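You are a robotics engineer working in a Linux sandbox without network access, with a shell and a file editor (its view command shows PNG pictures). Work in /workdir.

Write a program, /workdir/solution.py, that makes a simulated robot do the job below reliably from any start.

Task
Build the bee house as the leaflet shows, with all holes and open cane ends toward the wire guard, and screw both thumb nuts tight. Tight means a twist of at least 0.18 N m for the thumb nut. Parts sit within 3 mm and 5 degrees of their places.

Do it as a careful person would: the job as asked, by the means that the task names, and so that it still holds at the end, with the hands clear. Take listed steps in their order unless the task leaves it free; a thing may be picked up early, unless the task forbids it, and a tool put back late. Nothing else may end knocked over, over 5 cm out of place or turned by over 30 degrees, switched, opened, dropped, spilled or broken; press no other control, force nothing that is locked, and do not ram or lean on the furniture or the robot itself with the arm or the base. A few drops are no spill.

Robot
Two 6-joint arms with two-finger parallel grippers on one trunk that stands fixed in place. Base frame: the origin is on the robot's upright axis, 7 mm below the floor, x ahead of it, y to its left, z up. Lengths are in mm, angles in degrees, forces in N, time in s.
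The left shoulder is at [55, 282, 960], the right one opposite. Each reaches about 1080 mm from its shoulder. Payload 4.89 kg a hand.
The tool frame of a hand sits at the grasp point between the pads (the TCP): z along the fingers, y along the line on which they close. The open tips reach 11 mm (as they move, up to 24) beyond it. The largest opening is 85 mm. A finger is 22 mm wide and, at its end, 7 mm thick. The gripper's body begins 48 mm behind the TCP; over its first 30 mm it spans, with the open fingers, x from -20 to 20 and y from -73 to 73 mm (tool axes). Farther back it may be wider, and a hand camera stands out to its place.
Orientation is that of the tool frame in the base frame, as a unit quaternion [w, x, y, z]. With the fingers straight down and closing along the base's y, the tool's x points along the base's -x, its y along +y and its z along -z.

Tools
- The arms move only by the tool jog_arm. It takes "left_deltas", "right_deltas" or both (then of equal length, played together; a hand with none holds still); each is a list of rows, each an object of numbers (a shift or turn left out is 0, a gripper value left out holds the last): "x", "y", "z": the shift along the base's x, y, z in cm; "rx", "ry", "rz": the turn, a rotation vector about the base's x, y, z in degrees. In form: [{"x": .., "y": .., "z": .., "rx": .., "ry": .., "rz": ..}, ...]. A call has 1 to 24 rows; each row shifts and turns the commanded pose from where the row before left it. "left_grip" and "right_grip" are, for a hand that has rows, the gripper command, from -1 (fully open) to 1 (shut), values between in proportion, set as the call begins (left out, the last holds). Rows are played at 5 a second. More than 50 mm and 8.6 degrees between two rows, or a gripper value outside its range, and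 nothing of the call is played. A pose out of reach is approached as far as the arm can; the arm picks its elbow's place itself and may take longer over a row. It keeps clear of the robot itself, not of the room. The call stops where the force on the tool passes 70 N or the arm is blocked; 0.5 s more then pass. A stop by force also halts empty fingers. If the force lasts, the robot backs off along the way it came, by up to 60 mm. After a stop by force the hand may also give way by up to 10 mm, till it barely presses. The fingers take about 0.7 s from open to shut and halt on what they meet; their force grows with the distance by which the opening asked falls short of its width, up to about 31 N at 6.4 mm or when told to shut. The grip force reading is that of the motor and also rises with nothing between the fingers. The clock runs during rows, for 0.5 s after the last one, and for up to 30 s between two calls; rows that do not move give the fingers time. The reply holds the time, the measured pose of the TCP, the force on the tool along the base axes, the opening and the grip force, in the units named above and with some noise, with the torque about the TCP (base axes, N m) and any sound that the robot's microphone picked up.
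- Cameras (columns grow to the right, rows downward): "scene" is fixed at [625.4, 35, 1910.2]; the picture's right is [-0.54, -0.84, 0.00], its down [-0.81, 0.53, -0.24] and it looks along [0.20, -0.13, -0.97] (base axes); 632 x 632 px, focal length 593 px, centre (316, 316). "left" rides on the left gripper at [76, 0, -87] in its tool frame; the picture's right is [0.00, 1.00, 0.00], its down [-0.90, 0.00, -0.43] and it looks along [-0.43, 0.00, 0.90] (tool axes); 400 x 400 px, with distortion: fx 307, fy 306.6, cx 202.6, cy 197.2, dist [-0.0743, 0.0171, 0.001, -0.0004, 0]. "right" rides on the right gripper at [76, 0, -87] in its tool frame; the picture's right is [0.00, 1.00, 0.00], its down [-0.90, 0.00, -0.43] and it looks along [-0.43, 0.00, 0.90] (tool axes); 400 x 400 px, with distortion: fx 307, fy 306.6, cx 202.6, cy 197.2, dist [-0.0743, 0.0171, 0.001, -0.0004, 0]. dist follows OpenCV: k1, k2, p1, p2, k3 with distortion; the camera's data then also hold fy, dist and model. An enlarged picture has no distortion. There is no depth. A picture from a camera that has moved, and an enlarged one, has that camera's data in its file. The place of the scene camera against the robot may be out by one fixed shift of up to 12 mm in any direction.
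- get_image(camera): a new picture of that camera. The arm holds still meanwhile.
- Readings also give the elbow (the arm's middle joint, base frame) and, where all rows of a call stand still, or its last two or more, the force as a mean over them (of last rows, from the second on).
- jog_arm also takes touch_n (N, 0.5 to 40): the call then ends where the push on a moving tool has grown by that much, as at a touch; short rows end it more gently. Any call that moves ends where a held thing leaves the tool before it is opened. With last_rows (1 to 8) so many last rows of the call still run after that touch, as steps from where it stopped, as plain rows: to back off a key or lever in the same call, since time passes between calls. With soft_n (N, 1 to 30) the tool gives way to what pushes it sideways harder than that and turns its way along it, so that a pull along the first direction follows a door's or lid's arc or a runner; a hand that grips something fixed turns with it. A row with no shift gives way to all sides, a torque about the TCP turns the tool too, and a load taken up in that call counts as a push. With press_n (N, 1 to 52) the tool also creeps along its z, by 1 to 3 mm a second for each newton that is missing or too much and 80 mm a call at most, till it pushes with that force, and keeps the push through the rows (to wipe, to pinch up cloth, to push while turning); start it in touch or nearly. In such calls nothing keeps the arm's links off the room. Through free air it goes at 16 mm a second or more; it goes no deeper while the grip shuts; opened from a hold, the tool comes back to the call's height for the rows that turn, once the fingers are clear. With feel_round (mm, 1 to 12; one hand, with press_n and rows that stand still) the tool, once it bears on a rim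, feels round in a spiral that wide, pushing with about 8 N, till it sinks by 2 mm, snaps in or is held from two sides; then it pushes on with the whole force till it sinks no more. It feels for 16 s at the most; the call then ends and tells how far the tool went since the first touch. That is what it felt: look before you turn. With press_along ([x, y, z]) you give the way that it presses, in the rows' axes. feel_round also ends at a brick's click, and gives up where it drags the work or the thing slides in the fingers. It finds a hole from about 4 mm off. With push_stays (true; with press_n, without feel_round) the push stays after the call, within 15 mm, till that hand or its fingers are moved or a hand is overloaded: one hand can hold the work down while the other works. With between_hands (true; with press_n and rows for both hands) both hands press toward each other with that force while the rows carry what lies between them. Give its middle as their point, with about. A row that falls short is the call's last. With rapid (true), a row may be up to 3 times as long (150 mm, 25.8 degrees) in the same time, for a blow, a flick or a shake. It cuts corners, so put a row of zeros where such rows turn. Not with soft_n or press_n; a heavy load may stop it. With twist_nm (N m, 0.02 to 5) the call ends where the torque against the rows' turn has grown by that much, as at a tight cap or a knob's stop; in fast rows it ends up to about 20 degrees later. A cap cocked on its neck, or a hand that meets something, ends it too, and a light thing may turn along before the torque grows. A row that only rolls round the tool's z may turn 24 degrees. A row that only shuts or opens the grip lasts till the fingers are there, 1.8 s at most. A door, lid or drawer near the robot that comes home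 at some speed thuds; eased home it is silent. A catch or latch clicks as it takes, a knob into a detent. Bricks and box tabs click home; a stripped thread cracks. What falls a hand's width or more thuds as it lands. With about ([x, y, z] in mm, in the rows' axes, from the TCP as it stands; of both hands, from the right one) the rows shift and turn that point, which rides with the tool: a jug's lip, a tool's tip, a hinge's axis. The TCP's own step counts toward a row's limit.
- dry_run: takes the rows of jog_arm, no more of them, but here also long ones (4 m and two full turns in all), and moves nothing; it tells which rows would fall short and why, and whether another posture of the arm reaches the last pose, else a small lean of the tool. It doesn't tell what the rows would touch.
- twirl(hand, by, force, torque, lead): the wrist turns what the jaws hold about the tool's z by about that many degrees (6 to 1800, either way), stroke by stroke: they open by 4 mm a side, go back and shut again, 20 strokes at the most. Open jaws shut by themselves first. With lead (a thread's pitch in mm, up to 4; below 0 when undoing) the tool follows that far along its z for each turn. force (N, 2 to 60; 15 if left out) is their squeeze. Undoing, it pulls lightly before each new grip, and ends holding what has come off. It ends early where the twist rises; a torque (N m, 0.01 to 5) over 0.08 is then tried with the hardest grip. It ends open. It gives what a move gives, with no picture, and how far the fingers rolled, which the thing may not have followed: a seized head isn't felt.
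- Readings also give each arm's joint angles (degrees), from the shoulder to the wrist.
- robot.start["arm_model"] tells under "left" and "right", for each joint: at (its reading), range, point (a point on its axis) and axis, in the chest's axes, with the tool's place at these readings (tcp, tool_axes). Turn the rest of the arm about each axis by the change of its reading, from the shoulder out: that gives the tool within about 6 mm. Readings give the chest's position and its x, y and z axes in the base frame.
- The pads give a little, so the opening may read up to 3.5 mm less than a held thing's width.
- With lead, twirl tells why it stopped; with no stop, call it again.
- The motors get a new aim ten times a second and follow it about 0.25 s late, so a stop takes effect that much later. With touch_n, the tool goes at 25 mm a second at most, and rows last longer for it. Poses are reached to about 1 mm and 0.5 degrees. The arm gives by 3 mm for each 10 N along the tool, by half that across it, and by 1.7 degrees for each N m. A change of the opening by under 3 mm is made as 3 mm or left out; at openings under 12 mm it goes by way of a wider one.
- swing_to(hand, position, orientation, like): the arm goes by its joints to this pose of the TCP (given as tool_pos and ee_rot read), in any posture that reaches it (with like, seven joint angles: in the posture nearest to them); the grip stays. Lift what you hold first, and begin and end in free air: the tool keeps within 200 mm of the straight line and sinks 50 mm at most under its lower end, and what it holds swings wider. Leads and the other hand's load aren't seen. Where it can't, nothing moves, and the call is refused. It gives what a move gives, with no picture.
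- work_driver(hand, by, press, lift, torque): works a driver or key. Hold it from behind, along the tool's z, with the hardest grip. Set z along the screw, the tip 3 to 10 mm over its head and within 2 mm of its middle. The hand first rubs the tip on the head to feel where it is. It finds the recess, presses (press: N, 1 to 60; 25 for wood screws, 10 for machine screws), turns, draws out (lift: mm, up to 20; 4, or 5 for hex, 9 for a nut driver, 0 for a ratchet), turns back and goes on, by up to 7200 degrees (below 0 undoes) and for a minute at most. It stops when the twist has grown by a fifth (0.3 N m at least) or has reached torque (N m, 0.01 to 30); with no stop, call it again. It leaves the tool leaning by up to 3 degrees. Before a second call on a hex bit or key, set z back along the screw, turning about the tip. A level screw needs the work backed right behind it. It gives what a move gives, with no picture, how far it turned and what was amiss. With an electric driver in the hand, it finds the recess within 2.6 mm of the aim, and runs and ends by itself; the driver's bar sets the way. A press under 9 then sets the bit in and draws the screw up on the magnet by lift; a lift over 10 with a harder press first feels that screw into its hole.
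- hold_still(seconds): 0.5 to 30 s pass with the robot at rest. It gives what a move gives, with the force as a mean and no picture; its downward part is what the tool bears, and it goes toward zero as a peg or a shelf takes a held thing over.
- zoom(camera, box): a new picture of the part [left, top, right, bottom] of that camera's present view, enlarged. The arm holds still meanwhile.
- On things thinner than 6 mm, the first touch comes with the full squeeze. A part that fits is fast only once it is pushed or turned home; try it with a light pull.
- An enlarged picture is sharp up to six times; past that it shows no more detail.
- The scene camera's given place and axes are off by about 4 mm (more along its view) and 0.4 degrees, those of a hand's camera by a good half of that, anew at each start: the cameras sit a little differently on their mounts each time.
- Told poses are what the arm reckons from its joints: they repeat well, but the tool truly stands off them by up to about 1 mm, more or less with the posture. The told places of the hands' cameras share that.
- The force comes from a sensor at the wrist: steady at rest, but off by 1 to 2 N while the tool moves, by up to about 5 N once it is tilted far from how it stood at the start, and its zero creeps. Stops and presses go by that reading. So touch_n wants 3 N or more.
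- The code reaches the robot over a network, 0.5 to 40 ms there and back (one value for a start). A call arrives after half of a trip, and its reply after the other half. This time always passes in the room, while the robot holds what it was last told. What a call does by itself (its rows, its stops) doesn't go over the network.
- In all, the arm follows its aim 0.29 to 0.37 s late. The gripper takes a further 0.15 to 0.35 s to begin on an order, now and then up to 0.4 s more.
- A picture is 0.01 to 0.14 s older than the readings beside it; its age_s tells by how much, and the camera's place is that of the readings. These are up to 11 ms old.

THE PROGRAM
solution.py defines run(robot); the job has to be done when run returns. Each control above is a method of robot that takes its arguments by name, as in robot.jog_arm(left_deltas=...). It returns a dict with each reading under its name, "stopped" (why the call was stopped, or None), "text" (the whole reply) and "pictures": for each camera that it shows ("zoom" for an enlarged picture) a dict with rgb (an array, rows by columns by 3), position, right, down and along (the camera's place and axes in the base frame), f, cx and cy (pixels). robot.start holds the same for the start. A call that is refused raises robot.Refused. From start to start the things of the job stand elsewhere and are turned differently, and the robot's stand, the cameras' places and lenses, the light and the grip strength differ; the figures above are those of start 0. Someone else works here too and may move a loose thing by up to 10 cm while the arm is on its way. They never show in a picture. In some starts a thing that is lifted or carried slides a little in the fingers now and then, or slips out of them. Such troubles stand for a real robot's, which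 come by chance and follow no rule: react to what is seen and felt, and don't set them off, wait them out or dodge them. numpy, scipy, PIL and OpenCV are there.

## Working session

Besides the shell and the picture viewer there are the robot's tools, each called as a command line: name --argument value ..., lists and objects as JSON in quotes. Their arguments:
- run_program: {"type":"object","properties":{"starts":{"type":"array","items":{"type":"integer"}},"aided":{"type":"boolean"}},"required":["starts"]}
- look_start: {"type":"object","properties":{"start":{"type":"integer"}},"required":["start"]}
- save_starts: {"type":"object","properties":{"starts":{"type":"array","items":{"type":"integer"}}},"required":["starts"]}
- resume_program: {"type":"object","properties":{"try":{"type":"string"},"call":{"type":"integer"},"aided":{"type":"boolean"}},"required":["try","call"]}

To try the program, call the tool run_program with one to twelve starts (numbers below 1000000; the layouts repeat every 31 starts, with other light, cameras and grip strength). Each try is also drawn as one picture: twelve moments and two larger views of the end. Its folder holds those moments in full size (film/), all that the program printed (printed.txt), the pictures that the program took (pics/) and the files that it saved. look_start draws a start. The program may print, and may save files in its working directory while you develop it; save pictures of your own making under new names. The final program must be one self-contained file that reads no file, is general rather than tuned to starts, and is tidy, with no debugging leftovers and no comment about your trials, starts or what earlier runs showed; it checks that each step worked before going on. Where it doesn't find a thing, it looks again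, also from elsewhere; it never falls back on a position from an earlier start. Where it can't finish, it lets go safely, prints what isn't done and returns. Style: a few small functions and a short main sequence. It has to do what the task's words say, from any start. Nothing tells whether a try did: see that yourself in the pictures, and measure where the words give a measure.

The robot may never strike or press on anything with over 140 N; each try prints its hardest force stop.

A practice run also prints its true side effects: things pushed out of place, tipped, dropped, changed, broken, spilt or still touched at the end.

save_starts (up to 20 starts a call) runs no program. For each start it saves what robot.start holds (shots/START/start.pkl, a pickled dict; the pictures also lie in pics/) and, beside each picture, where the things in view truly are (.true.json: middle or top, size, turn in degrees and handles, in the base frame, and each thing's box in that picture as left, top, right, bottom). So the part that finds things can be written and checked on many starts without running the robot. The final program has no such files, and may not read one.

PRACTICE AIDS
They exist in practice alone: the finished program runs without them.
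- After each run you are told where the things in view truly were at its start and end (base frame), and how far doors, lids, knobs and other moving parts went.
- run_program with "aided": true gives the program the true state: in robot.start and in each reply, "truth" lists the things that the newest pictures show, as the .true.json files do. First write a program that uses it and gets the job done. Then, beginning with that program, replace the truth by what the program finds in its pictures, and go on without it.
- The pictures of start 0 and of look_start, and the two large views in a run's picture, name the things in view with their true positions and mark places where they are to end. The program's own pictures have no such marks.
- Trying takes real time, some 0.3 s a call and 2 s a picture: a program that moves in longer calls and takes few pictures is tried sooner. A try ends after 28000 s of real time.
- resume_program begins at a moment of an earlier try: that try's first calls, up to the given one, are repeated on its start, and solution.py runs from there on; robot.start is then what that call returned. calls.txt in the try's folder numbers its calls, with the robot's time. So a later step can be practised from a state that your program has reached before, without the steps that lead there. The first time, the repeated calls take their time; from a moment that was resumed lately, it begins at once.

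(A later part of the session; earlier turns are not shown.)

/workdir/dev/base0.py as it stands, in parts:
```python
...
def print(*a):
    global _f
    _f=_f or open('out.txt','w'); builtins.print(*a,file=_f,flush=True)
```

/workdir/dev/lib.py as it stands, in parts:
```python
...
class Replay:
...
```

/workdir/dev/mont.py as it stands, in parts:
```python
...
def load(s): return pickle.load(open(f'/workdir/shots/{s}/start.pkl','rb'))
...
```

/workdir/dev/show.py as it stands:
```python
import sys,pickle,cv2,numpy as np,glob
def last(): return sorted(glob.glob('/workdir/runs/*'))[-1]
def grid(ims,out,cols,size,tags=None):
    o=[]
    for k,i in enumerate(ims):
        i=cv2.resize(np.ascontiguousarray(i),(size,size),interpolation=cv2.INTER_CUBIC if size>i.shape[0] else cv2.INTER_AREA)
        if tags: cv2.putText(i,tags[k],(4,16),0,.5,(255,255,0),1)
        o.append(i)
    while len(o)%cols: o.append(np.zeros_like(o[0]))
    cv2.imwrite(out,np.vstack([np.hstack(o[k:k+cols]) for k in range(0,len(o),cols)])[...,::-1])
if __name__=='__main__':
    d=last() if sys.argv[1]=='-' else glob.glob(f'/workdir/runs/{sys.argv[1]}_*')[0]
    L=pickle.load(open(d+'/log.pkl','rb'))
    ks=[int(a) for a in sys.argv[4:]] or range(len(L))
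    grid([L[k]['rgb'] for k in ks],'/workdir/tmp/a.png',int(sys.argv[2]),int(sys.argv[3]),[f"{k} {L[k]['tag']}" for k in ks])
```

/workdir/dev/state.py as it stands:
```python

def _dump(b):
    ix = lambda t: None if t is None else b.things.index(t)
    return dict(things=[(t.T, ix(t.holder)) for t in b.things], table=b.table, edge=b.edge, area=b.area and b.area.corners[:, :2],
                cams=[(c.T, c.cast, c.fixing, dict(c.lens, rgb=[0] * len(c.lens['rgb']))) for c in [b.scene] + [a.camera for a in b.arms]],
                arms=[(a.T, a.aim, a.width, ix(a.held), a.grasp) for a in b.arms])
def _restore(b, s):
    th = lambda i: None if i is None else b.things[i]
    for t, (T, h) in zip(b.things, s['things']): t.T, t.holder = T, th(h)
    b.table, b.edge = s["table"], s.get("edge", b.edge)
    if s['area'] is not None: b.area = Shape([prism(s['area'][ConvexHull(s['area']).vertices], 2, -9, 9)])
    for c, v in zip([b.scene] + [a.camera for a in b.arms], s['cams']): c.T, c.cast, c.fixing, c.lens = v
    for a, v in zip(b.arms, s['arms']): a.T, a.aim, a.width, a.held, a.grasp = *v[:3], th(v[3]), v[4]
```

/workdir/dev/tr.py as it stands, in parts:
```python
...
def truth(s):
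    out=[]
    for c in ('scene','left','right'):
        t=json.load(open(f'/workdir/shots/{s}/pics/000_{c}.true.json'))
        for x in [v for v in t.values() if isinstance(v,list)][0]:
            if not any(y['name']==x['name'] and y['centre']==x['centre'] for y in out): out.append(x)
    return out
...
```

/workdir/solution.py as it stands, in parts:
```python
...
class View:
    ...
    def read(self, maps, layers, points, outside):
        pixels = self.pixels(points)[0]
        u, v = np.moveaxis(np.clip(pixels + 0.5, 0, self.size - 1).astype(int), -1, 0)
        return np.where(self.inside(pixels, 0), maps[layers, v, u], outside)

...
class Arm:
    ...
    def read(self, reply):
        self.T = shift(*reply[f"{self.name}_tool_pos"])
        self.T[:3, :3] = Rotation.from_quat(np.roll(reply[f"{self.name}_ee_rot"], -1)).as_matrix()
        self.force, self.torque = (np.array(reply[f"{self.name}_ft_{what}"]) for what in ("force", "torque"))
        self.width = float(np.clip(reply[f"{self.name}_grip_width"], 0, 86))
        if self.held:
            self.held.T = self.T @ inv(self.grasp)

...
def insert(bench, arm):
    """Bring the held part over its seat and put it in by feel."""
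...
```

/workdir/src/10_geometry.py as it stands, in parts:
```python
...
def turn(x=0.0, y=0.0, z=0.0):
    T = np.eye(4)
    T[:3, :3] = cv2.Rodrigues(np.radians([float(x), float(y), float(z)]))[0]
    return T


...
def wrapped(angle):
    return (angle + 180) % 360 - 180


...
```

```bash
cd /workdir && cat > tmp/t_same.py <<'E'
import sys; sys.path.insert(0,"/workdir/dev")
from lib import *
from multiprocessing import Pool
def one(tag):
    ns={}; exec(open('/workdir/solution.py').read(),ns)
    class R(Replay):
        def __getattr__(s,n):
            f=Replay.__getattr__(s,n)
            def call(**k):
                r=f(**k); K=s.L[s.i][1]
                flat=lambda k:np.array([v for a in sorted(k) for x in (k[a] if isinstance(k[a],list) else [k[a]]) for v in (x.values() if isinstance(x,dict) else [x]) if not isinstance(v,str)],float)
                if flat(k).shape!=flat(K).shape or abs(flat(k)-flat(K)).max()>(1 if n=='zoom' else .1): print(tag,'differs at',s.i,n); raise End
                return r
            return call
    r=R(tag)
    try: ns['run'](r)
    except End: pass
    return tag,r.i,len(r.L)
if __name__=='__main__':
    with Pool(2) as p: print(p.map(one,sys.argv[1:],1))
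E
time python tmp/t_same.py 027:212 027:219 027:213 027:221
```

```text
[('027:212', 774, 775), ('027:219', 868, 869), ('027:213', 859, 860), ('027:221', 864, 865)]
real	8m44.690s
user	14m14.022s
sys	0m3.783s
```

```bash
cd /workdir && rm -rf tmp/src_029 && cp -r src tmp/src_029 && cp solution.py tmp/solution_029.py && md5sum solution.py
```

```text
cad84d223af3bcd08bcd08ae42a1e699  solution.py
```

run_program --starts '[224,225,226,227,228,229,230,231,232,233,234,235]'

```text
start 224: the program ran to its end; ended at 1742 s after 783 calls; force stops 0; side effects: none; picture: runs/029_start224/film.png
truly, at the start (base frame, mm): bee house floor middle [896.0, -34.0, 831.0], turned 94.0 degrees; nest tray middle [808.0, 194.0, 765.0], turned -84.0 degrees; drilled block middle [877.0, -548.0, 760.0], turned 23.0 degrees; drilled block middle [738.0, -403.0, 760.0], turned -131.0 degrees; nest tray middle [954.0, 211.0, 758.0], turned -84.0 degrees; thick bamboo cane middle [687.0, -4.0, 758.0], turned -81.0 degrees; thick bamboo cane middle [698.0, -69.0, 758.0], turned -81.0 degrees; thick bamboo cane middle [708.0, -134.0, 758.0], turned 99.0 degrees; thick bamboo cane middle [719.0, -203.0, 758.0], turned -81.0 degrees; nest tray middle [685.0, 200.0, 755.0], turned -82.0 degrees; thin bamboo cane middle [682.0, 26.0, 755.0], turned -81.0 degrees; thin bamboo cane middle [693.0, -39.0, 755.0], turned 99.0 degrees; thin bamboo cane middle [703.0, -104.0, 755.0], turned -81.0 degrees; thin bamboo cane middle [714.0, -170.0, 755.0], turned -81.0 degrees; thin bamboo cane middle [724.0, -235.0, 755.0], turned -81.0 degrees; back panel middle [940.0, 417.0, 804.0], turned -7.0 degrees
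truly, at the end (base frame, mm): bee house floor middle [862.0, -56.0, 831.0], turned 117.0 degrees; nest tray middle [861.0, -57.0, 789.0], turned -63.0 degrees; drilled block middle [845.0, -25.0, 792.0], turned -63.0 degrees; drilled block middle [878.0, -89.0, 792.0], turned -63.0 degrees; nest tray middle [861.0, -57.0, 826.0], turned -63.0 degrees; nest tray middle [861.0, -57.0, 853.0], turned -63.0 degrees; back panel middle [913.0, -29.0, 810.0], turned -63.0 degrees; wire guard middle [810.0, -83.0, 810.0], turned -63.0 degrees; bee house roof middle [861.0, -56.0, 887.0], turned 117.0 degrees; thumb nut middle [904.0, -137.0, 915.0], turned -76.0 degrees; thumb nut middle [820.0, 25.0, 915.0], turned 21.0 degrees
The bee house is built and both thumb nuts are tight.

start 225: the program ran to its end; ended at 2075 s after 895 calls; force stops 0; side effects: none; picture: runs/029_start225/film.png
truly, at the start (base frame, mm): bee house floor middle [920.0, -38.0, 826.0], turned -67.0 degrees; nest tray middle [831.0, 208.0, 760.0], turned -82.0 degrees; drilled block middle [800.0, -416.0, 755.0], turned 55.0 degrees; drilled block middle [873.0, -544.0, 755.0], turned -139.0 degrees; nest tray middle [962.0, 247.0, 753.0], turned -81.0 degrees; thick bamboo cane middle [731.0, -50.0, 752.0], turned -86.0 degrees; thick bamboo cane middle [735.0, -116.0, 752.0], turned -86.0 degrees; thick bamboo cane middle [740.0, -181.0, 752.0], turned 94.0 degrees; thick bamboo cane middle [745.0, -251.0, 752.0], turned -86.0 degrees; nest tray middle [696.0, 172.0, 750.0], turned -75.0 degrees; thin bamboo cane middle [729.0, -20.0, 750.0], turned -86.0 degrees; thin bamboo cane middle [733.0, -85.0, 750.0], turned 94.0 degrees; thin bamboo cane middle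 [738.0, -151.0, 750.0], turned -86.0 degrees; thin bamboo cane middle [742.0, -217.0, 750.0], turned -86.0 degrees; thin bamboo cane middle [747.0, -283.0, 750.0], turned -86.0 degrees; back panel middle [761.0, 397.0, 799.0], turned 14.0 degrees
truly, at the end (base frame, mm): bee house floor middle [919.0, -38.0, 826.0], turned -68.0 degrees; nest tray middle [918.0, -38.0, 784.0], turned -68.0 degrees; nest tray middle [918.0, -39.0, 821.0], turned -68.0 degrees; thick bamboo cane middle [925.0, -55.0, 822.0], turned -68.0 degrees; nest tray middle [918.0, -38.0, 848.0], turned -68.0 degrees; thin bamboo cane middle [928.0, -65.0, 850.0], turned -68.0 degrees; back panel middle [972.0, -15.0, 805.0], turned -68.0 degrees; wire guard middle [865.0, -59.0, 805.0], turned -68.0 degrees; bee house roof middle [918.0, -37.0, 881.0], turned -68.0 degrees; thumb nut middle [884.0, 46.0, 910.0], turned 152.0 degrees; thumb nut middle [953.0, -122.0, 910.0], turned -63.0 degrees; panel stand middle [766.0, 376.0, 748.0], turned -76.0 degrees
At the yellow tray: the yellow tray does not sit right in the fingers.
At the yellow tray: the yellow tray does not sit right in the fingers.
The bee house is built and both thumb nuts are tight.

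start 226: the program ran to its end; ended at 1921 s after 842 calls; force stops 0; side effects: none; picture: runs/029_start226/film.png
truly, at the start (base frame, mm): bee house floor middle [904.0, -1.0, 825.0], turned -78.0 degrees; nest tray middle [800.0, 231.0, 758.0], turned -74.0 degrees; drilled block middle [1032.0, -460.0, 753.0], turned -25.0 degrees; drilled block middle [833.0, -405.0, 753.0], turned -46.0 degrees; nest tray middle [938.0, 261.0, 751.0], turned -79.0 degrees; thick bamboo cane middle [733.0, 17.0, 751.0], turned -78.0 degrees; thick bamboo cane middle [747.0, -47.0, 751.0], turned -78.0 degrees; thick bamboo cane middle [761.0, -112.0, 751.0], turned 102.0 degrees; thick bamboo cane middle [776.0, -179.0, 751.0], turned -78.0 degrees; nest tray middle [665.0, 205.0, 749.0], turned -75.0 degrees; thin bamboo cane middle [727.0, 47.0, 749.0], turned -78.0 degrees; thin bamboo cane middle [741.0, -18.0, 749.0], turned 102.0 degrees; thin bamboo cane middle [755.0, -82.0, 749.0], turned -78.0 degrees; thin bamboo cane middle [769.0, -147.0, 749.0], turned -78.0 degrees; thin bamboo cane middle [783.0, -211.0, 749.0], turned -78.0 degrees; back panel middle [818.0, 468.0, 797.0], turned -5.0 degrees
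truly, at the end (base frame, mm): bee house floor middle [903.0, -3.0, 825.0], turned -78.0 degrees; nest tray middle [903.0, -3.0, 782.0], turned -78.0 degrees; nest tray middle [903.0, -3.0, 819.0], turned -78.0 degrees; thick bamboo cane middle [893.0, 49.0, 821.0], turned -78.0 degrees; thick bamboo cane middle [907.0, -20.0, 821.0], turned -78.0 degrees; nest tray middle [903.0, -4.0, 847.0], turned -78.0 degrees; thin bamboo cane middle [891.0, 54.0, 849.0], turned -78.0 degrees; thin bamboo cane middle [916.0, -60.0, 849.0], turned -78.0 degrees; back panel middle [960.0, 9.0, 803.0], turned -78.0 degrees; wire guard middle [846.0, -14.0, 803.0], turned -78.0 degrees; bee house roof middle [903.0, -3.0, 880.0], turned -78.0 degrees; thumb nut middle [922.0, -92.0, 909.0], turned 86.0 degrees; thumb nut middle [885.0, 86.0, 909.0], turned 143.0 degrees
At the roof: something slipped out of the left hand.
The bee house is built and both thumb nuts are tight.

start 227: the program ran to its end; ended at 2149 s after 925 calls; force stops 0; side effects: none; picture: runs/029_start227/film.png
truly, at the start (base frame, mm): bee house floor middle [915.0, -6.0, 823.0], turned -78.0 degrees; nest tray middle [788.0, 242.0, 757.0], turned -89.0 degrees; drilled block middle [730.0, -313.0, 752.0], turned 91.0 degrees; drilled block middle [767.0, -445.0, 752.0], turned 131.0 degrees; nest tray middle [955.0, 281.0, 750.0], turned -73.0 degrees; thick bamboo cane middle [759.0, 0.0, 749.0], turned -85.0 degrees; thick bamboo cane middle [765.0, -66.0, 749.0], turned -85.0 degrees; thick bamboo cane middle [771.0, -132.0, 749.0], turned 95.0 degrees; thick bamboo cane middle [777.0, -201.0, 749.0], turned -85.0 degrees; nest tray middle [656.0, 181.0, 747.0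], turned -81.0 degrees; thin bamboo cane middle [757.0, 30.0, 747.0], turned -85.0 degrees; thin bamboo cane middle [763.0, -36.0, 747.0], turned 95.0 degrees; thin bamboo cane middle [768.0, -102.0, 747.0], turned -85.0 degrees; thin bamboo cane middle [774.0, -167.0, 747.0], turned -85.0 degrees; thin bamboo cane middle [780.0, -233.0, 747.0], turned -85.0 degrees; back panel middle [729.0, 446.0, 796.0], turned 17.0 degrees
truly, at the end (base frame, mm): bee house floor middle [914.0, -7.0, 823.0], turned -79.0 degrees; nest tray middle [913.0, -7.0, 781.0], turned -79.0 degrees; nest tray middle [913.0, -7.0, 818.0], turned -79.0 degrees; nest tray middle [914.0, -8.0, 845.0], turned -79.0 degrees; back panel middle [971.0, 3.0, 802.0], turned -79.0 degrees; wire guard middle [857.0, -19.0, 802.0], turned 101.0 degrees; bee house roof middle [914.0, -7.0, 878.0], turned -79.0 degrees; thumb nut middle [932.0, -97.0, 907.0], turned 96.0 degrees; thumb nut middle [897.0, 82.0, 907.0], turned 51.0 degrees; panel stand middle [736.0, 425.0, 745.0], turned -73.0 degrees
At the drilled block: something slipped out of the right hand.
At the thin cane: something slipped out of the right hand.
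At the wire guard: something slipped out of the left hand.
The bee house is built and both thumb nuts are tight.

start 228: the program ran to its end; ended at 1846 s after 820 calls; force stops 0; side effects: none; picture: runs/029_start228/film.png
truly, at the start (base frame, mm): bee house floor middle [865.0, -114.0, 837.0], turned -84.0 degrees; nest tray middle [795.0, 132.0, 770.0], turned -83.0 degrees; drilled block middle [750.0, -415.0, 765.0], turned -164.0 degrees; drilled block middle [779.0, -655.0, 765.0], turned -164.0 degrees; nest tray middle [932.0, 133.0, 763.0], turned 87.0 degrees; thick bamboo cane middle [708.0, -62.0, 763.0], turned -95.0 degrees; thick bamboo cane middle [702.0, -128.0, 763.0], turned -95.0 degrees; thick bamboo cane middle [696.0, -194.0, 763.0], turned 85.0 degrees; thick bamboo cane middle [689.0, -263.0, 763.0], turned -95.0 degrees; nest tray middle [668.0, 175.0, 760.0], turned 92.0 degrees; thin bamboo cane middle [711.0, -32.0, 760.0], turned -95.0 degrees; thin bamboo cane middle [705.0, -98.0, 760.0], turned 85.0 degrees; thin bamboo cane middle [698.0, -164.0, 760.0], turned -95.0 degrees; thin bamboo cane middle [692.0, -229.0, 760.0], turned -95.0 degrees; thin bamboo cane middle [686.0, -295.0, 760.0], turned -95.0 degrees; back panel middle [864.0, 370.0, 809.0], turned 15.0 degrees
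truly, at the end (base frame, mm): bee house floor middle [865.0, -113.0, 837.0], turned -84.0 degrees; nest tray middle [865.0, -113.0, 794.0], turned -84.0 degrees; nest tray middle [865.0, -114.0, 831.0], turned -85.0 degrees; thick bamboo cane middle [866.0, -131.0, 833.0], turned -85.0 degrees; thick bamboo cane middle [863.0, -96.0, 833.0], turned -85.0 degrees; nest tray middle [865.0, -114.0, 858.0], turned -85.0 degrees; thin bamboo cane middle [868.0, -143.0, 860.0], turned -85.0 degrees; thin bamboo cane middle [870.0, -172.0, 860.0], turned -85.0 degrees; back panel middle [923.0, -108.0, 815.0], turned -85.0 degrees; wire guard middle [807.0, -118.0, 815.0], turned -85.0 degrees; bee house roof middle [865.0, -114.0, 892.0], turned 96.0 degrees; thumb nut middle [856.0, -23.0, 920.0], turned 179.0 degrees; thumb nut middle [874.0, -204.0, 920.0], turned -112.0 degrees
At the drilled block: the drilled block is not where it was.
The bee house is built and both thumb nuts are tight.

start 229: the program ran to its end; ended at 2063 s after 901 calls; force stops 0; side effects: none; picture: runs/029_start229/film.png
truly, at the start (base frame, mm): bee house floor middle [878.0, 19.0, 835.0], turned -172.0 degrees; nest tray middle [795.0, 237.0, 768.0], turned -84.0 degrees; drilled block middle [713.0, -378.0, 763.0], turned -115.0 degrees; drilled block middle [816.0, -486.0, 763.0], turned 138.0 degrees; nest tray middle [937.0, 294.0, 761.0], turned -84.0 degrees; thick bamboo cane middle [674.0, 18.0, 761.0], turned -85.0 degrees; thick bamboo cane middle [679.0, -48.0, 761.0], turned -85.0 degrees; thick bamboo cane middle [685.0, -113.0, 761.0], turned 95.0 degrees; thick bamboo cane middle [691.0, -183.0, 761.0], turned -85.0 degrees; nest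 tray middle [665.0, 225.0, 759.0], turned -78.0 degrees; thin bamboo cane middle [671.0, 48.0, 759.0], turned -85.0 degrees; thin bamboo cane middle [677.0, -17.0, 759.0], turned 95.0 degrees; thin bamboo cane middle [682.0, -83.0, 759.0], turned -85.0 degrees; thin bamboo cane middle [688.0, -149.0, 759.0], turned -85.0 degrees; thin bamboo cane middle [694.0, -215.0, 759.0], turned -85.0 degrees; back panel middle [716.0, 440.0, 808.0], turned 4.0 degrees
truly, at the end (base frame, mm): bee house floor middle [879.0, 19.0, 835.0], turned -172.0 degrees; nest tray middle [878.0, 19.0, 792.0], turned -173.0 degrees; nest tray middle [879.0, 20.0, 829.0], turned -172.0 degrees; thick bamboo cane middle [931.0, 26.0, 831.0], turned -172.0 degrees; nest tray middle [880.0, 20.0, 857.0], turned -172.0 degrees; thin bamboo cane middle [937.0, 28.0, 859.0], turned -172.0 degrees; back panel middle [888.0, -38.0, 814.0], turned 8.0 degrees; wire guard middle [871.0, 76.0, 814.0], turned 7.0 degrees; bee house roof middle [880.0, 19.0, 890.0], turned 8.0 degrees; thumb nut middle [969.0, 31.0, 919.0], turned 167.0 degrees; thumb nut middle [789.0, 7.0, 919.0], turned -163.0 degrees; panel stand middle [718.0, 418.0, 756.0], turned -85.0 degrees
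At the back panel: something slipped out of the left hand.
The bee house is built and both thumb nuts are tight.

start 230: the program ran to its end; ended at 1765 s after 799 calls; force stops 0; side effects: none; picture: runs/029_start230/film.png
truly, at the start (base frame, mm): bee house floor middle [925.0, -222.0, 828.0], turned 86.0 degrees; nest tray middle [859.0, 115.0, 761.0], turned -95.0 degrees; drilled block middle [663.0, -374.0, 756.0], turned -84.0 degrees; drilled block middle [674.0, -464.0, 756.0], turned -98.0 degrees; nest tray middle [981.0, 72.0, 754.0], turned -100.0 degrees; thick bamboo cane middle [753.0, -64.0, 754.0], turned -96.0 degrees; thick bamboo cane middle [746.0, -129.0, 754.0], turned -96.0 degrees; thick bamboo cane middle [739.0, -195.0, 754.0], turned 84.0 degrees; thick bamboo cane middle [731.0, -264.0, 754.0], turned -96.0 degrees; nest tray middle [730.0, 124.0, 752.0], turned -100.0 degrees; thin bamboo cane middle [756.0, -34.0, 752.0], turned -96.0 degrees; thin bamboo cane middle [749.0, -99.0, 752.0], turned 84.0 degrees; thin bamboo cane middle [742.0, -165.0, 752.0], turned -96.0 degrees; thin bamboo cane middle [735.0, -231.0, 752.0], turned -96.0 degrees; thin bamboo cane middle [728.0, -296.0, 752.0], turned -96.0 degrees; back panel middle [843.0, 341.0, 800.0], turned 5.0 degrees
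truly, at the end (base frame, mm): bee house floor middle [880.0, -220.0, 828.0], turned 86.0 degrees; nest tray middle [880.0, -220.0, 785.0], turned -94.0 degrees; nest tray middle [880.0, -220.0, 822.0], turned -94.0 degrees; thick bamboo cane middle [879.0, -237.0, 824.0], turned -94.0 degrees; thick bamboo cane middle [882.0, -202.0, 824.0], turned -94.0 degrees; nest tray middle [880.0, -219.0, 850.0], turned -94.0 degrees; thin bamboo cane middle [878.0, -248.0, 852.0], turned -94.0 degrees; thin bamboo cane middle [876.0, -277.0, 852.0], turned -94.0 degrees; back panel middle [938.0, -224.0, 806.0], turned 86.0 degrees; wire guard middle [822.0, -216.0, 806.0], turned -94.0 degrees; bee house roof middle [880.0, -219.0, 883.0], turned -94.0 degrees; thumb nut middle [874.0, -311.0, 912.0], turned -116.0 degrees; thumb nut middle [886.0, -129.0, 912.0], turned 115.0 degrees
The bee house is built and both thumb nuts are tight.

start 231: the program ran to its end; ended at 1971 s after 930 calls; force stops 0; side effects: none; picture: runs/029_start231/film.png
truly, at the start (base frame, mm): bee house floor middle [883.0, -139.0, 834.0], turned 158.0 degrees; nest tray middle [812.0, 110.0, 767.0], turned -96.0 degrees; drilled block middle [726.0, -415.0, 762.0], turned -156.0 degrees; drilled block middle [952.0, -362.0, 762.0], turned 19.0 degrees; nest tray middle [960.0, 107.0, 760.0], turned -93.0 degrees; thick bamboo cane middle [684.0, -85.0, 760.0], turned -95.0 degrees; thick bamboo cane middle [678.0, -151.0, 760.0], turned -95.0 degrees; thick bamboo cane middle [672.0, -217.0, 760.0], turned 85.0 degrees; thick bamboo cane middle [666.0, -286.0, 760.0], turned -95.0 degrees; nest tray middle [666.0, 121.0, 758.0], turned -88.0 degrees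; thin bamboo cane middle [687.0, -55.0, 758.0], turned -95.0 degrees; thin bamboo cane middle [681.0, -121.0, 758.0], turned 85.0 degrees; thin bamboo cane middle [675.0, -187.0, 758.0], turned -95.0 degrees; thin bamboo cane middle [669.0, -252.0, 758.0], turned -95.0 degrees; thin bamboo cane middle [663.0, -318.0, 758.0], turned -95.0 degrees; back panel middle [910.0, 301.0, 806.0], turned -7.0 degrees
truly, at the end (base frame, mm): bee house floor middle [883.0, -138.0, 834.0], turned 158.0 degrees; nest tray middle [884.0, -137.0, 791.0], turned 158.0 degrees; nest tray middle [883.0, -137.0, 828.0], turned 158.0 degrees; thick bamboo cane middle [835.0, -118.0, 830.0], turned 158.0 degrees; thick bamboo cane middle [867.0, -131.0, 830.0], turned 158.0 degrees; nest tray middle [883.0, -137.0, 856.0], turned 158.0 degrees; thin bamboo cane middle [830.0, -116.0, 858.0], turned 158.0 degrees; thin bamboo cane middle [936.0, -160.0, 858.0], turned 158.0 degrees; back panel middle [861.0, -191.0, 812.0], turned -22.0 degrees; wire guard middle [906.0, -85.0, 812.0], turned -22.0 degrees; bee house roof middle [884.0, -137.0, 889.0], turned 158.0 degrees; thumb nut middle [968.0, -172.0, 918.0], turned 6.0 degrees; thumb nut middle [799.0, -103.0, 918.0], turned -114.0 degrees; cane board middle [675.0, -187.0, 751.0], turned -95.0 degrees
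At the drilled block: something slipped out of the right hand.
At the roof: something slipped out of the right hand.
The bee house is built and both thumb nuts are tight.

start 232: the program ran to its end; ended at 1878 s after 850 calls; force stops 0; side effects: none; picture: runs/029_start232/film.png
truly, at the start (base frame, mm): bee house floor middle [919.0, 35.0, 821.0], turned -162.0 degrees; nest tray middle [806.0, 292.0, 754.0], turned -85.0 degrees; drilled block middle [805.0, -195.0, 749.0], turned 100.0 degrees; drilled block middle [763.0, -346.0, 749.0], turned 148.0 degrees; nest tray middle [951.0, 272.0, 747.0], turned -76.0 degrees; thick bamboo cane middle [704.0, 104.0, 747.0], turned -81.0 degrees; thick bamboo cane middle [714.0, 39.0, 747.0], turned -81.0 degrees; thick bamboo cane middle [724.0, -26.0, 747.0], turned 99.0 degrees; thick bamboo cane middle [735.0, -95.0, 747.0], turned -81.0 degrees; nest tray middle [671.0, 299.0, 745.0], turned -81.0 degrees; thin bamboo cane middle [699.0, 134.0, 745.0], turned -81.0 degrees; thin bamboo cane middle [709.0, 69.0, 745.0], turned 99.0 degrees; thin bamboo cane middle [719.0, 4.0, 745.0], turned -81.0 degrees; thin bamboo cane middle [730.0, -62.0, 745.0], turned -81.0 degrees; thin bamboo cane middle [740.0, -127.0, 745.0], turned -81.0 degrees; back panel middle [830.0, 533.0, 794.0], turned -14.0 degrees
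truly, at the end (base frame, mm): bee house floor middle [898.0, 58.0, 821.0], turned -162.0 degrees; nest tray middle [899.0, 59.0, 778.0], turned -162.0 degrees; nest tray middle [898.0, 58.0, 815.0], turned -162.0 degrees; thick bamboo cane middle [948.0, 74.0, 817.0], turned -162.0 degrees; thick bamboo cane middle [915.0, 64.0, 817.0], turned -162.0 degrees; nest tray middle [898.0, 58.0, 843.0], turned -162.0 degrees; thin bamboo cane middle [954.0, 76.0, 845.0], turned -162.0 degrees; thin bamboo cane middle [843.0, 39.0, 845.0], turned -162.0 degrees; back panel middle [917.0, 3.0, 800.0], turned 18.0 degrees; wire guard middle [881.0, 113.0, 800.0], turned 18.0 degrees; bee house roof middle [899.0, 58.0, 876.0], turned -162.0 degrees; thumb nut middle [985.0, 86.0, 905.0], turned -170.0 degrees; thumb nut middle [812.0, 30.0, 905.0], turned -153.0 degrees
The bee house is built and both thumb nuts are tight.

start 233: the program ran to its end; ended at 6850 s after 1839 calls; force stops 0; side effects: none; picture: runs/029_start233/film.png
truly, at the start (base frame, mm): bee house floor middle [922.0, -174.0, 825.0], turned 78.0 degrees; nest tray middle [871.0, 112.0, 758.0], turned -104.0 degrees; drilled block middle [726.0, -634.0, 753.0], turned -46.0 degrees; drilled block middle [610.0, -528.0, 753.0], turned 85.0 degrees; nest tray middle [1004.0, 77.0, 751.0], turned -96.0 degrees; thick bamboo cane middle [694.0, -32.0, 751.0], turned -94.0 degrees; thick bamboo cane middle [690.0, -98.0, 751.0], turned -94.0 degrees; thick bamboo cane middle [686.0, -164.0, 751.0], turned 86.0 degrees; thick bamboo cane middle [682.0, -233.0, 751.0], turned -94.0 degrees; nest tray middle [749.0, 179.0, 748.0], turned -108.0 degrees; thin bamboo cane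 middle [696.0, -2.0, 748.0], turned -94.0 degrees; thin bamboo cane middle [692.0, -68.0, 748.0], turned 86.0 degrees; thin bamboo cane middle [688.0, -134.0, 748.0], turned -94.0 degrees; thin bamboo cane middle [684.0, -200.0, 748.0], turned -94.0 degrees; thin bamboo cane middle [680.0, -265.0, 748.0], turned -94.0 degrees; back panel middle [997.0, 324.0, 797.0], turned -36.0 degrees
truly, at the end (base frame, mm): bee house floor middle [878.0, -174.0, 825.0], turned 101.0 degrees; nest tray middle [878.0, -174.0, 782.0], turned -78.0 degrees; nest tray middle [878.0, -175.0, 819.0], turned -79.0 degrees; thick bamboo cane middle [881.0, -192.0, 821.0], turned -79.0 degrees; thick bamboo cane middle [874.0, -158.0, 821.0], turned -79.0 degrees; nest tray middle [877.0, -175.0, 846.0], turned -78.0 degrees; thin bamboo cane middle [882.0, -203.0, 848.0], turned -78.0 degrees; thin bamboo cane middle [888.0, -232.0, 848.0], turned -78.0 degrees; thin bamboo cane middle [877.0, -174.0, 848.0], turned -78.0 degrees; thin bamboo cane middle [871.0, -146.0, 848.0], turned -78.0 degrees; thin bamboo cane middle [865.0, -118.0, 848.0], turned -79.0 degrees; back panel middle [775.0, 174.0, 797.0], turned 54.0 degrees; wire guard middle [821.0, -186.0, 803.0], turned -79.0 degrees; bee house roof middle [857.0, -402.0, 757.0], turned -4.0 degrees; thumb nut middle [695.0, -690.0, 743.0], turned 38.0 degrees; thumb nut middle [652.0, -707.0, 743.0], turned 98.0 degrees
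At the yellow tray: the yellow tray is not where it was.
At the back panel: the back panel can't be found.
At the back panel: there is no way to bring the back panel within reach.
At the back panel: the back panel stays out of reach.
At the back panel: there is no way to bring the back panel within reach.
At the back panel: there is no way to bring the back panel within reach.
At the back panel: there is no way to bring the back panel within reach.
Stopping, as every attempt at the back panel failed. Not done: install back panel, install roof, install thumb nut, install thumb nut, tighten thumb nut, tighten thumb nut, tighten thumb nut, tighten thumb nut

start 234: the program ran to its end; ended at 1952 s after 882 calls; force stops 0; side effects: none; picture: runs/029_start234/film.png
truly, at the start (base frame, mm): bee house floor middle [930.0, 142.0, 824.0], turned -7.0 degrees; nest tray middle [828.0, 350.0, 758.0], turned -81.0 degrees; drilled block middle [790.0, -172.0, 753.0], turned 105.0 degrees; drilled block middle [787.0, -258.0, 753.0], turned 103.0 degrees; nest tray middle [959.0, 372.0, 751.0], turned -89.0 degrees; thick bamboo cane middle [716.0, 148.0, 750.0], turned -84.0 degrees; thick bamboo cane middle [723.0, 82.0, 750.0], turned -84.0 degrees; thick bamboo cane middle [730.0, 17.0, 750.0], turned 96.0 degrees; thick bamboo cane middle [737.0, -53.0, 750.0], turned -84.0 degrees; nest tray middle [668.0, 339.0, 748.0], turned 98.0 degrees; thin bamboo cane middle [713.0, 178.0, 748.0], turned -84.0 degrees; thin bamboo cane middle [719.0, 112.0, 748.0], turned 96.0 degrees; thin bamboo cane middle [726.0, 47.0, 748.0], turned -84.0 degrees; thin bamboo cane middle [733.0, -19.0, 748.0], turned -84.0 degrees; thin bamboo cane middle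 [740.0, -85.0, 748.0], turned -84.0 degrees; back panel middle [770.0, 580.0, 797.0], turned -21.0 degrees
truly, at the end (base frame, mm): bee house floor middle [898.0, 164.0, 824.0], turned 5.0 degrees; nest tray middle [898.0, 163.0, 782.0], turned 5.0 degrees; nest tray middle [898.0, 163.0, 819.0], turned 5.0 degrees; thick bamboo cane middle [950.0, 169.0, 821.0], turned 5.0 degrees; thick bamboo cane middle [880.0, 162.0, 821.0], turned 5.0 degrees; nest tray middle [898.0, 164.0, 846.0], turned 5.0 degrees; thin bamboo cane middle [870.0, 162.0, 848.0], turned 5.0 degrees; thin bamboo cane middle [840.0, 160.0, 848.0], turned 5.0 degrees; thin bamboo cane middle [898.0, 164.0, 848.0], turned 5.0 degrees; back panel middle [894.0, 222.0, 803.0], turned 5.0 degrees; wire guard middle [903.0, 106.0, 803.0], turned 5.0 degrees; bee house roof middle [899.0, 164.0, 879.0], turned -175.0 degrees; thumb nut middle [807.0, 157.0, 908.0], turned 169.0 degrees; thumb nut middle [989.0, 172.0, 908.0], turned -82.0 degrees; panel stand middle [763.0, 559.0, 746.0], turned -111.0 degrees
The bee house is built and both thumb nuts are tight.

start 235: the program ran to its end; ended at 1810 s after 816 calls; force stops 0; side effects: none; picture: runs/029_start235/film.png
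truly, at the start (base frame, mm): bee house floor middle [838.0, -304.0, 835.0], turned -177.0 degrees; nest tray middle [808.0, 18.0, 768.0], turned -96.0 degrees; drilled block middle [559.0, -428.0, 763.0], turned 67.0 degrees; drilled block middle [596.0, -562.0, 763.0], turned -10.0 degrees; nest tray middle [946.0, -38.0, 761.0], turned -103.0 degrees; thick bamboo cane middle [661.0, -137.0, 761.0], turned -102.0 degrees; thick bamboo cane middle [648.0, -202.0, 761.0], turned -102.0 degrees; thick bamboo cane middle [635.0, -267.0, 761.0], turned 78.0 degrees; thick bamboo cane middle [621.0, -335.0, 761.0], turned -102.0 degrees; nest tray middle [680.0, 91.0, 759.0], turned -102.0 degrees; thin bamboo cane middle [667.0, -108.0, 759.0], turned -102.0 degrees; thin bamboo cane middle [654.0, -173.0, 759.0], turned 78.0 degrees; thin bamboo cane middle [641.0, -237.0, 759.0], turned -102.0 degrees; thin bamboo cane middle [628.0, -302.0, 759.0], turned -102.0 degrees; thin bamboo cane middle [615.0, -367.0, 759.0], turned -102.0 degrees; back panel middle [986.0, 193.0, 807.0], turned -16.0 degrees
truly, at the end (base frame, mm): bee house floor middle [835.0, -303.0, 835.0], turned -178.0 degrees; nest tray middle [835.0, -302.0, 792.0], turned -178.0 degrees; nest tray middle [835.0, -302.0, 829.0], turned -178.0 degrees; thick bamboo cane middle [817.0, -304.0, 831.0], turned -178.0 degrees; nest tray middle [834.0, -303.0, 857.0], turned -178.0 degrees; thin bamboo cane middle [805.0, -304.0, 859.0], turned -178.0 degrees; back panel middle [836.0, -361.0, 813.0], turned 2.0 degrees; wire guard middle [833.0, -245.0, 813.0], turned 2.0 degrees; bee house roof middle [834.0, -303.0, 890.0], turned 2.0 degrees; thumb nut middle [744.0, -306.0, 919.0], turned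 30.0 degrees; thumb nut middle [926.0, -300.0, 919.0], turned -87.0 degrees; cane board middle [641.0, -239.0, 752.0], turned -102.0 degrees
The bee house is built and both thumb nuts are tight.
```

View /workdir/runs/029_start233/film.png

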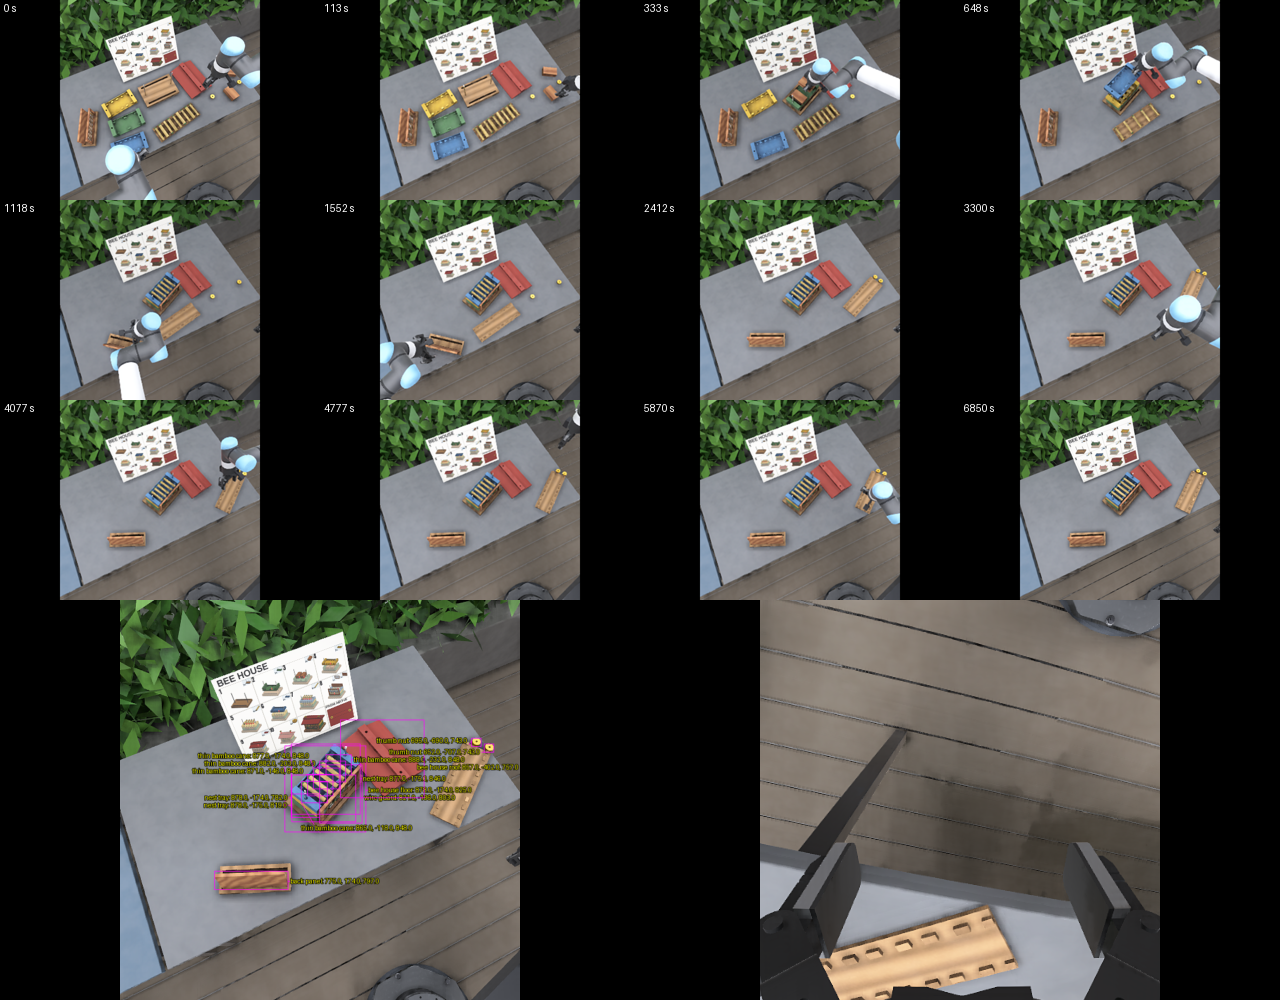

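```bash
cd /workdir && ls runs/029_start233 runs/029_start233/film; ls runs/029_start233/pics | grep png | tr '\n' ' ' | cut -c1-1500; cat runs/029_start233/pics/$(ls runs/029_start233/pics | grep json | sed -n 50p); grep -n -i "panel" runs/026_start202/out.txt | cut -c1-160
```

```text
runs/029_start233:
calls.txt
film
film.png
pics
printed.txt
solution.py

runs/029_start233/film:
00_0s.png
01_113s.png
02_333s.png
03_648s.png
04_1118s.png
05_1552s.png
06_2412s.png
07_3300s.png
08_4077s.png
09_4777s.png
10_5870s.png
11_6850s.png
000_left.png 000_right.png 000_scene.png 004_zoom.png 007_zoom.png 009_zoom.png 011_zoom.png 013_zoom.png 016_zoom.png 019_zoom.png 023_zoom.png 029_zoom.png 031_zoom.png 033_zoom.png 036_zoom.png 038_zoom.png 041_zoom.png 045_zoom.png 048_zoom.png 050_zoom.png 053_zoom.png 055_zoom.png 058_zoom.png 060_zoom.png 063_zoom.png 070_zoom.png 072_zoom.png 075_zoom.png 077_zoom.png 081_zoom.png 085_zoom.png 094_zoom.png 098_zoom.png 1001_zoom.png 1004_zoom.png 1006_zoom.png 100_zoom.png 1010_zoom.png 1012_zoom.png 1016_zoom.png 1018_zoom.png 1020_zoom.png 1022_zoom.png 1024_zoom.png 1026_zoom.png 1028_zoom.png 1031_zoom.png 1033_zoom.png 1035_zoom.png 1037_zoom.png 1039_zoom.png 1041_zoom.png 1043_zoom.png 1046_zoom.png 1050_zoom.png 1052_zoom.png 1055_zoom.png 1058_zoom.png 1062_zoom.png 1064_zoom.png 1066_zoom.png 1068_zoom.png 1070_zoom.png 1073_zoom.png 107_zoom.png 1083_zoom.png 1085_zoom.png 1087_zoom.png 1089_zoom.png 1091_zoom.png 1094_zoom.png 1096_zoom.png 1098_zoom.png 1100_zoom.png 1102_zoom.png 1106_zoom.png 1108_zoom.png 1111_zoom.png 1114_zoom.png 1124_zoom.png 1126_zoom.png 1129_zoom.png 1131_zoom.png 1133_zoom.png 1136_zoom.png 1139_zoom.png 1143_zoom.png 1145_zoom.png 1147_zoom.png 1149_zoom.png 1152_zoom.png 1156_zoom.png 1158_zoom.png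 1160_zoom.png 1162_zoom.png 1164_zoom.png 1166_zoom.png 1169_zoom.png 1172_zoom.png 1183_zoom.png 1185_zoom.png 1187_zoom.png 1190_zoom.png 1192_zoom.png 1194_zoom.png 1196_zoom.png 1198_zoom.png 119_zoom.png 1201_zoom.png 1203_zoo
{"position": [489.4, -493.6, 974.0], "right": [0.4985, 0.8669, 0.0017], "down": [0.607, -0.3505, 0.7132], "along": [0.6189, -0.3545, -0.7008], "f": 345.5, "cx": 164.3, "cy": 235.7, "age_s": 0.045}8:[3 10s] coarse scene panel stand 0.82
40:[59 164s] inspect panel stand left 0.91 [983.92 307.12  -0.     0.    -0.   -35.39] True
245:[364 845s] seated? back panel [-464.3   158.03   -4.25   -0.02    0.3    43.12]
246:[364 845s] direct back panel left 9.6 [-60.02   0.   116.95   0.   -48.     0.  ]
247:[367 853s] confirm back panel 0.92 [-0.44 -0.52  0.21  0.01  0.01 -0.04]
251:[380 883s] recheck back panel 0.75 0.75 [-0.01 -0.01 -0.01 -0.01 -0.03 -0.06]
257:[385 894s] BLOCKED back panel 0 0 0 [ 1.75 -6.54 15.47 -4.99 -1.25 -0.07]
258:[392 912s] recheck back panel 0.77 0.84 [-0.12  0.09  0.14  0.12  0.02 -0.12]
264:[401 929s] BLOCKED back panel 0 0 0 [ 1.53 -6.29 15.59 -4.83 -0.93 -0.25]
265:[408 946s] recheck back panel 0.88 0 [ 0. -0.  0. -0.  0. -0.]
273:[419 972s] seated? back panel [-0.   -0.   -0.52 -0.    0.    0.  ]
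```

```bash
cd /workdir && cat tmp/study3.py; cat dev/tr.py; ls tmp/coarse*.pkl | wc -l; ls tmp/coarse*.pkl | sed 's/[^0-9]//g' | sort -n | tr '\n' ' '; grep -l "coarse" tmp/*.py dev/*.py; ls shots | wc -l
```

```text
import sys; sys.path.insert(0,'dev')
import lib
from lib import *
lib.note=lambda *a:None
for s in eval(sys.argv[1]):
    b=layout(s); t0=time.time(); out=[]; rnd=np.random.default_rng(s)
    try: b.floor.T=pickle.load(open(f'tmp/floor{s}.pkl','rb'))
    except OSError: b.floor.T=floor_way(b)[1]; pickle.dump(b.floor.T,open(f'tmp/floor{s}.pkl','wb'))
    for p in b.parts:
        if p.kind=='roof': break
        if p.kind=='panel':
            p.holder=None
            while True:
                c=b.stand.middle+rnd.uniform(0,.7)*(b.floor.middle-b.stand.middle)+rnd.normal(0,50,3)
                p.T=shift(*c[:2],b.table)@turn(z=rnd.uniform(0,360))@shift(y=55)@p.rests[1]
                if clearance([p],b.obstacles(p),3)>=3: break
            tag='%4d %4d %4d:'%(*c[:2],bearing(p.T[:3,0]))
            b.edge=shift(b.area.low[0]-25,p.middle[1])
            for _ in range(5):
                if w:=direct_way(b,p): tag+=' D'+w[1].name[0]; break
                if any(legs[0] and relay_way(b,p,rest,legs) for rest,*legs in relays(b,p)): tag+=' R'; break
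                try: st,a,g,T=dragging_way(b,p); p.T=moved(p.T,st); tag+=' %s(%d %d %d)'%(a.name[0],*p.middle[:2],st[5])
                except Trouble: tag+=' XXX%d/%d'%(len(holds(b,p,press_grasps(p))),len(overhangs(b,p)[1])); break
            out.append(tag)
        p.T,p.holder=b.floor.T@p.seat,b.floor
    print('%2d'%s,' | '.join(out),'%.0fs'%(time.time()-t0),flush=True)
import json,pickle,numpy as np
def truth(s):
    out=[]
    for c in ('scene','left','right'):
        t=json.load(open(f'/workdir/shots/{s}/pics/000_{c}.true.json'))
        for x in [v for v in t.values() if isinstance(v,list)][0]:
            if not any(y['name']==x['name'] and y['centre']==x['centre'] for y in out): out.append(x)
    return out
if __name__=='__main__':
  names=set()
  for s in range(40):
    T=truth(s)
    names|={(x['name'],tuple(x['size'])) for x in T}
    f=lambda x:'(%4d %4d %4d)'%(x['centre'][0],x['centre'][1],x['yaw'])
    g=lambda n,h=None:' '.join(f(x) for x in T if x['name']==n and (h is None or x['size'][2]==h))
    cs=sorted([x for x in T if 'cane' in x['name']],key=lambda x:-x['centre'][1])
    print('%2d'%s,'F',g('bee house floor'),'G',g('nest tray',44),'Y',g('nest tray',30),'B',g('nest tray',25),'bl',g('drilled block'),'P',g('back panel'),'C',f(cs[0]),f(cs[-1]),''.join(('T' if 'thick' in x['name'] else 't')+('+' if x['yaw']>0 else '-') for x in cs))
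  print(names)
  for s in range(40):
    d=pickle.load(open(f'/workdir/shots/{s}/start.pkl','rb'));p=d['pictures']['scene'];l=d['pictures']['left']
    print(s,p['position'],p['along'],p['f'],p['rgb'].shape,p.get('dist'),'|',d['left_tool_pos'],d['right_tool_pos'],d['left_ee_rot'],d['right_ee_rot'],l['f'],l['cx'],l['cy'],l['position']-d['left_tool_pos'],l['along'],d['chest position'])
32
0 1 2 3 4 5 6 7 8 9 10 11 12 13 14 15 16 17 18 19 20 21 22 23 24 25 26 27 28 29 30 31 tmp/all.py
tmp/probe1.py
dev/lib.py
100
```

save_starts --starts '[233,202]'

```text
shots/233: start.pkl, pics/000_scene.true.json, pics/000_right.true.json, pics/000_left.true.json
shots/202: start.pkl, pics/000_scene.true.json, pics/000_right.true.json, pics/000_left.true.json
```

```bash
cd /workdir && cat > tmp/c.py <<'E'
import sys; sys.path.insert(0,"/workdir/dev"); from lib import *
import os
S=sorted(int(x) for x in os.listdir('shots'))
def pts(s): return {(x['name'],tuple(x['size'])):x for x in truth(s) if x['name'] in('bee house floor','nest tray','back panel')}
out=[]
for s in S:
    if s>30:
        a,b=pts(s%31),pts(s); K=[k for k in a if k in b]
        A,B=(np.array([p[k]['centre'] for k in K]) for p in (a,b))
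        yaw=np.array([wrapped(b[k]['yaw']-a[k]['yaw']) for k in K]); R=turn(z=np.median(yaw))[:3,:3]
        d=B-A@R.T; out.append(np.r_[s,d.mean(0),np.median(yaw),d.std(0).max(),yaw.std()])
out=np.array(out); print(out[[0,1,2,3,4,-22,-21,-20,-19]]); print(out.min(0),out.max(0),out.std(0))
for s in S:
    if s%31==16: print(s,[x['centre']+[x['yaw']] for x in pts(s).values() if 'panel' in x['name']], load(s)['chest position'])
E
python tmp/c.py; cat tmp/study2.py; sed -n 228,246p runs/026_start202/out.txt | cut -c1-150
```

```text
[[ 31.     0.     0.    -4.6    0.     0.49   0.  ]
 [ 32.     0.2    0.     2.6    0.     0.49   0.  ]
 [ 33.     0.     0.     1.2    0.     0.4    0.  ]
 [ 34.     0.     0.    -0.2    0.     0.4    0.  ]
 [ 35.     0.     0.     6.2    0.     0.4    0.  ]
 [138.     0.     0.    -6.2    0.     0.4    0.  ]
 [139.    -0.2    0.4   -3.     0.     0.49   0.  ]
 [202.     0.2   -0.2   -1.8    0.     0.4    0.  ]
 [233.     0.2   -0.2   -1.8    0.     0.4    0.  ]]
[ 31.   -0.4  -0.4 -16.    0.    0.    0. ] [500017.        0.2       0.8      14.6       0.        0.49      0.4 ] [217470.37      0.09      0.18      7.13      0.        0.19      0.07]
16 [[996.0, 325.0, 799.0, -36.0]] [-0.0, 0.1, 960.3]
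78 [[997.0, 324.0, 803.0, -36.0]] [-0.1, -0.1, 960.1]
109 [[996.0, 325.0, 804.0, -36.0]] [-0.1, 0.1, 959.8]
202 [[997.0, 324.0, 797.0, -36.0]] [0.2, 0.1, 959.9]
233 [[997.0, 324.0, 797.0, -36.0]] [0.1, 0.1, 959.9]
500015 [[996.0, 325.0, 809.0, -36.0]] [-0.1, -0.1, 960.1]
import sys; sys.path.insert(0,'dev')
import lib
from lib import *
lib.note=lambda *a:None
tumble=len(sys.argv)>2
for s in eval(sys.argv[1]):
    b=layout(s); t0=time.time(); out=[]; rnd=np.random.default_rng(s)
    try: step,F,arm,g,T=floor_way(b)
    except Trouble as e: print(s,e); continue
    b.floor.T=F; t2=time.time()-t0
    for p in b.parts:
        tag=''
        if tumble and p.kind in('nut','block') and p.T[2,3]>1:
            k=rnd.integers(1,len(p.rests)); p.T=shift(*p.middle[:2],b.table)@turn(z=rnd.uniform(0,360))@p.rests[k]; tag='(%d)'%k
        for _ in range(5):
            w=direct_way(b,p)
            if w or p.T[2,3]<1: break
            r=None
            for rest,*legs in relays(b,p):
                if legs[0] and (r:=relay_way(b,p,rest,legs)): break
            if r: p.T,p.holder=r[2],None; tag+=r[0].name[0]+'>'
            elif p.kind=='roof':
                try: st,a,g,T=hook_way(b,p); p.T=moved(p.T,st); tag+='h%d@%d>'%(norm(st),round(np.degrees(np.arccos(-g.G[2,2].clip(-1,1)))))
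                except Trouble: break
            else: break
        if w:
            like,arm,g,T=w; like.T,like.holder=p.T,p.holder
            out.append(tag+arm.name[0].upper()+'%d'%round(np.degrees(np.arccos(-g.G[2,2].clip(-1,1)))))
        else: out.append(tag+('XXX' if p.T[2,3]>1 else '?'))
        p.T,p.holder=b.floor.T@p.seat,b.floor
    print('%2d'%s,'%3d %3d %3d |'%tuple(step[[0,1,5]]),' '.join(out),'%.0f %.0fs'%(t2,time.time()-t0),flush=True)
[335 773s] recheck thin cane 0.71 0.72 [ 0.   -0.1   0.13 -0.   -0.    0.02]
[335 773s] seated? thin cane [-0.11 -0.52 -0.01 -0.    0.    0.01]
[335 773s] seated? wire guard [-435.63  242.18   -4.26   -0.      0.4    43.14]
[335 773s] direct wire guard left 2.7 [ -7.92   0.   118.67   0.   -36.     0.  ]
[340 788s] confirm wire guard 0.89 [-0.56 -0.64 -0.13  0.01  0.01 -0.06]
[341 790s] settled 0 [-0.43  0.23 -0.16  0.07  0.17 -0.08]
[342 793s] lowered 24 left -0.6 [ 1.8  0.2 -0.5] [-0.02  0.16 -0.08]
[343 794s] gripped 8.6 [ 1.7  0.1 -0.4] [-0.03  0.16 -0.07]
[352 818s] recheck wire guard 0.71 0.71 [-0.01 -0.13  0.15 -0.1   0.07  0.03]
[353 818s] confirm floor 0.73 [ 0.13  1.41 -0.63  0.09  0.04  0.02]
[355 826s] lowered 100 left 0.5 [ 1.  -0.5  0. ] [ 0.11  0.09 -0.06]
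[357 829s] settled 1 [ 0.01  0.49  0.12 -0.16 -0.16  0.08]
[358 831s] lowered 11 left 0.1 [ 1.3 -0.9 -0.1] [ 0.15  0.14 -0.1 ]
[358 831s] dipped -1 [-0.03  0.09 -0.07]
[359 833s] slid [-0.47  0.06 -0.11] [ 2.6 -5.7  1.5]
[363 842s] lowered 46.165671482463694 left 5.1 [ 1.  -1.1  1.3] [ 0.15  0.09 -0.07]
[364 845s] seated? wire guard [ 0.    0.    0.08  0.   -0.    0.  ]
[364 845s] seated? back panel [-464.3   158.03   -4.25   -0.02    0.3    43.12]
[364 845s] direct back panel left 9.6 [-60.02   0.   116.95   0.   -48.     0.  ]
```

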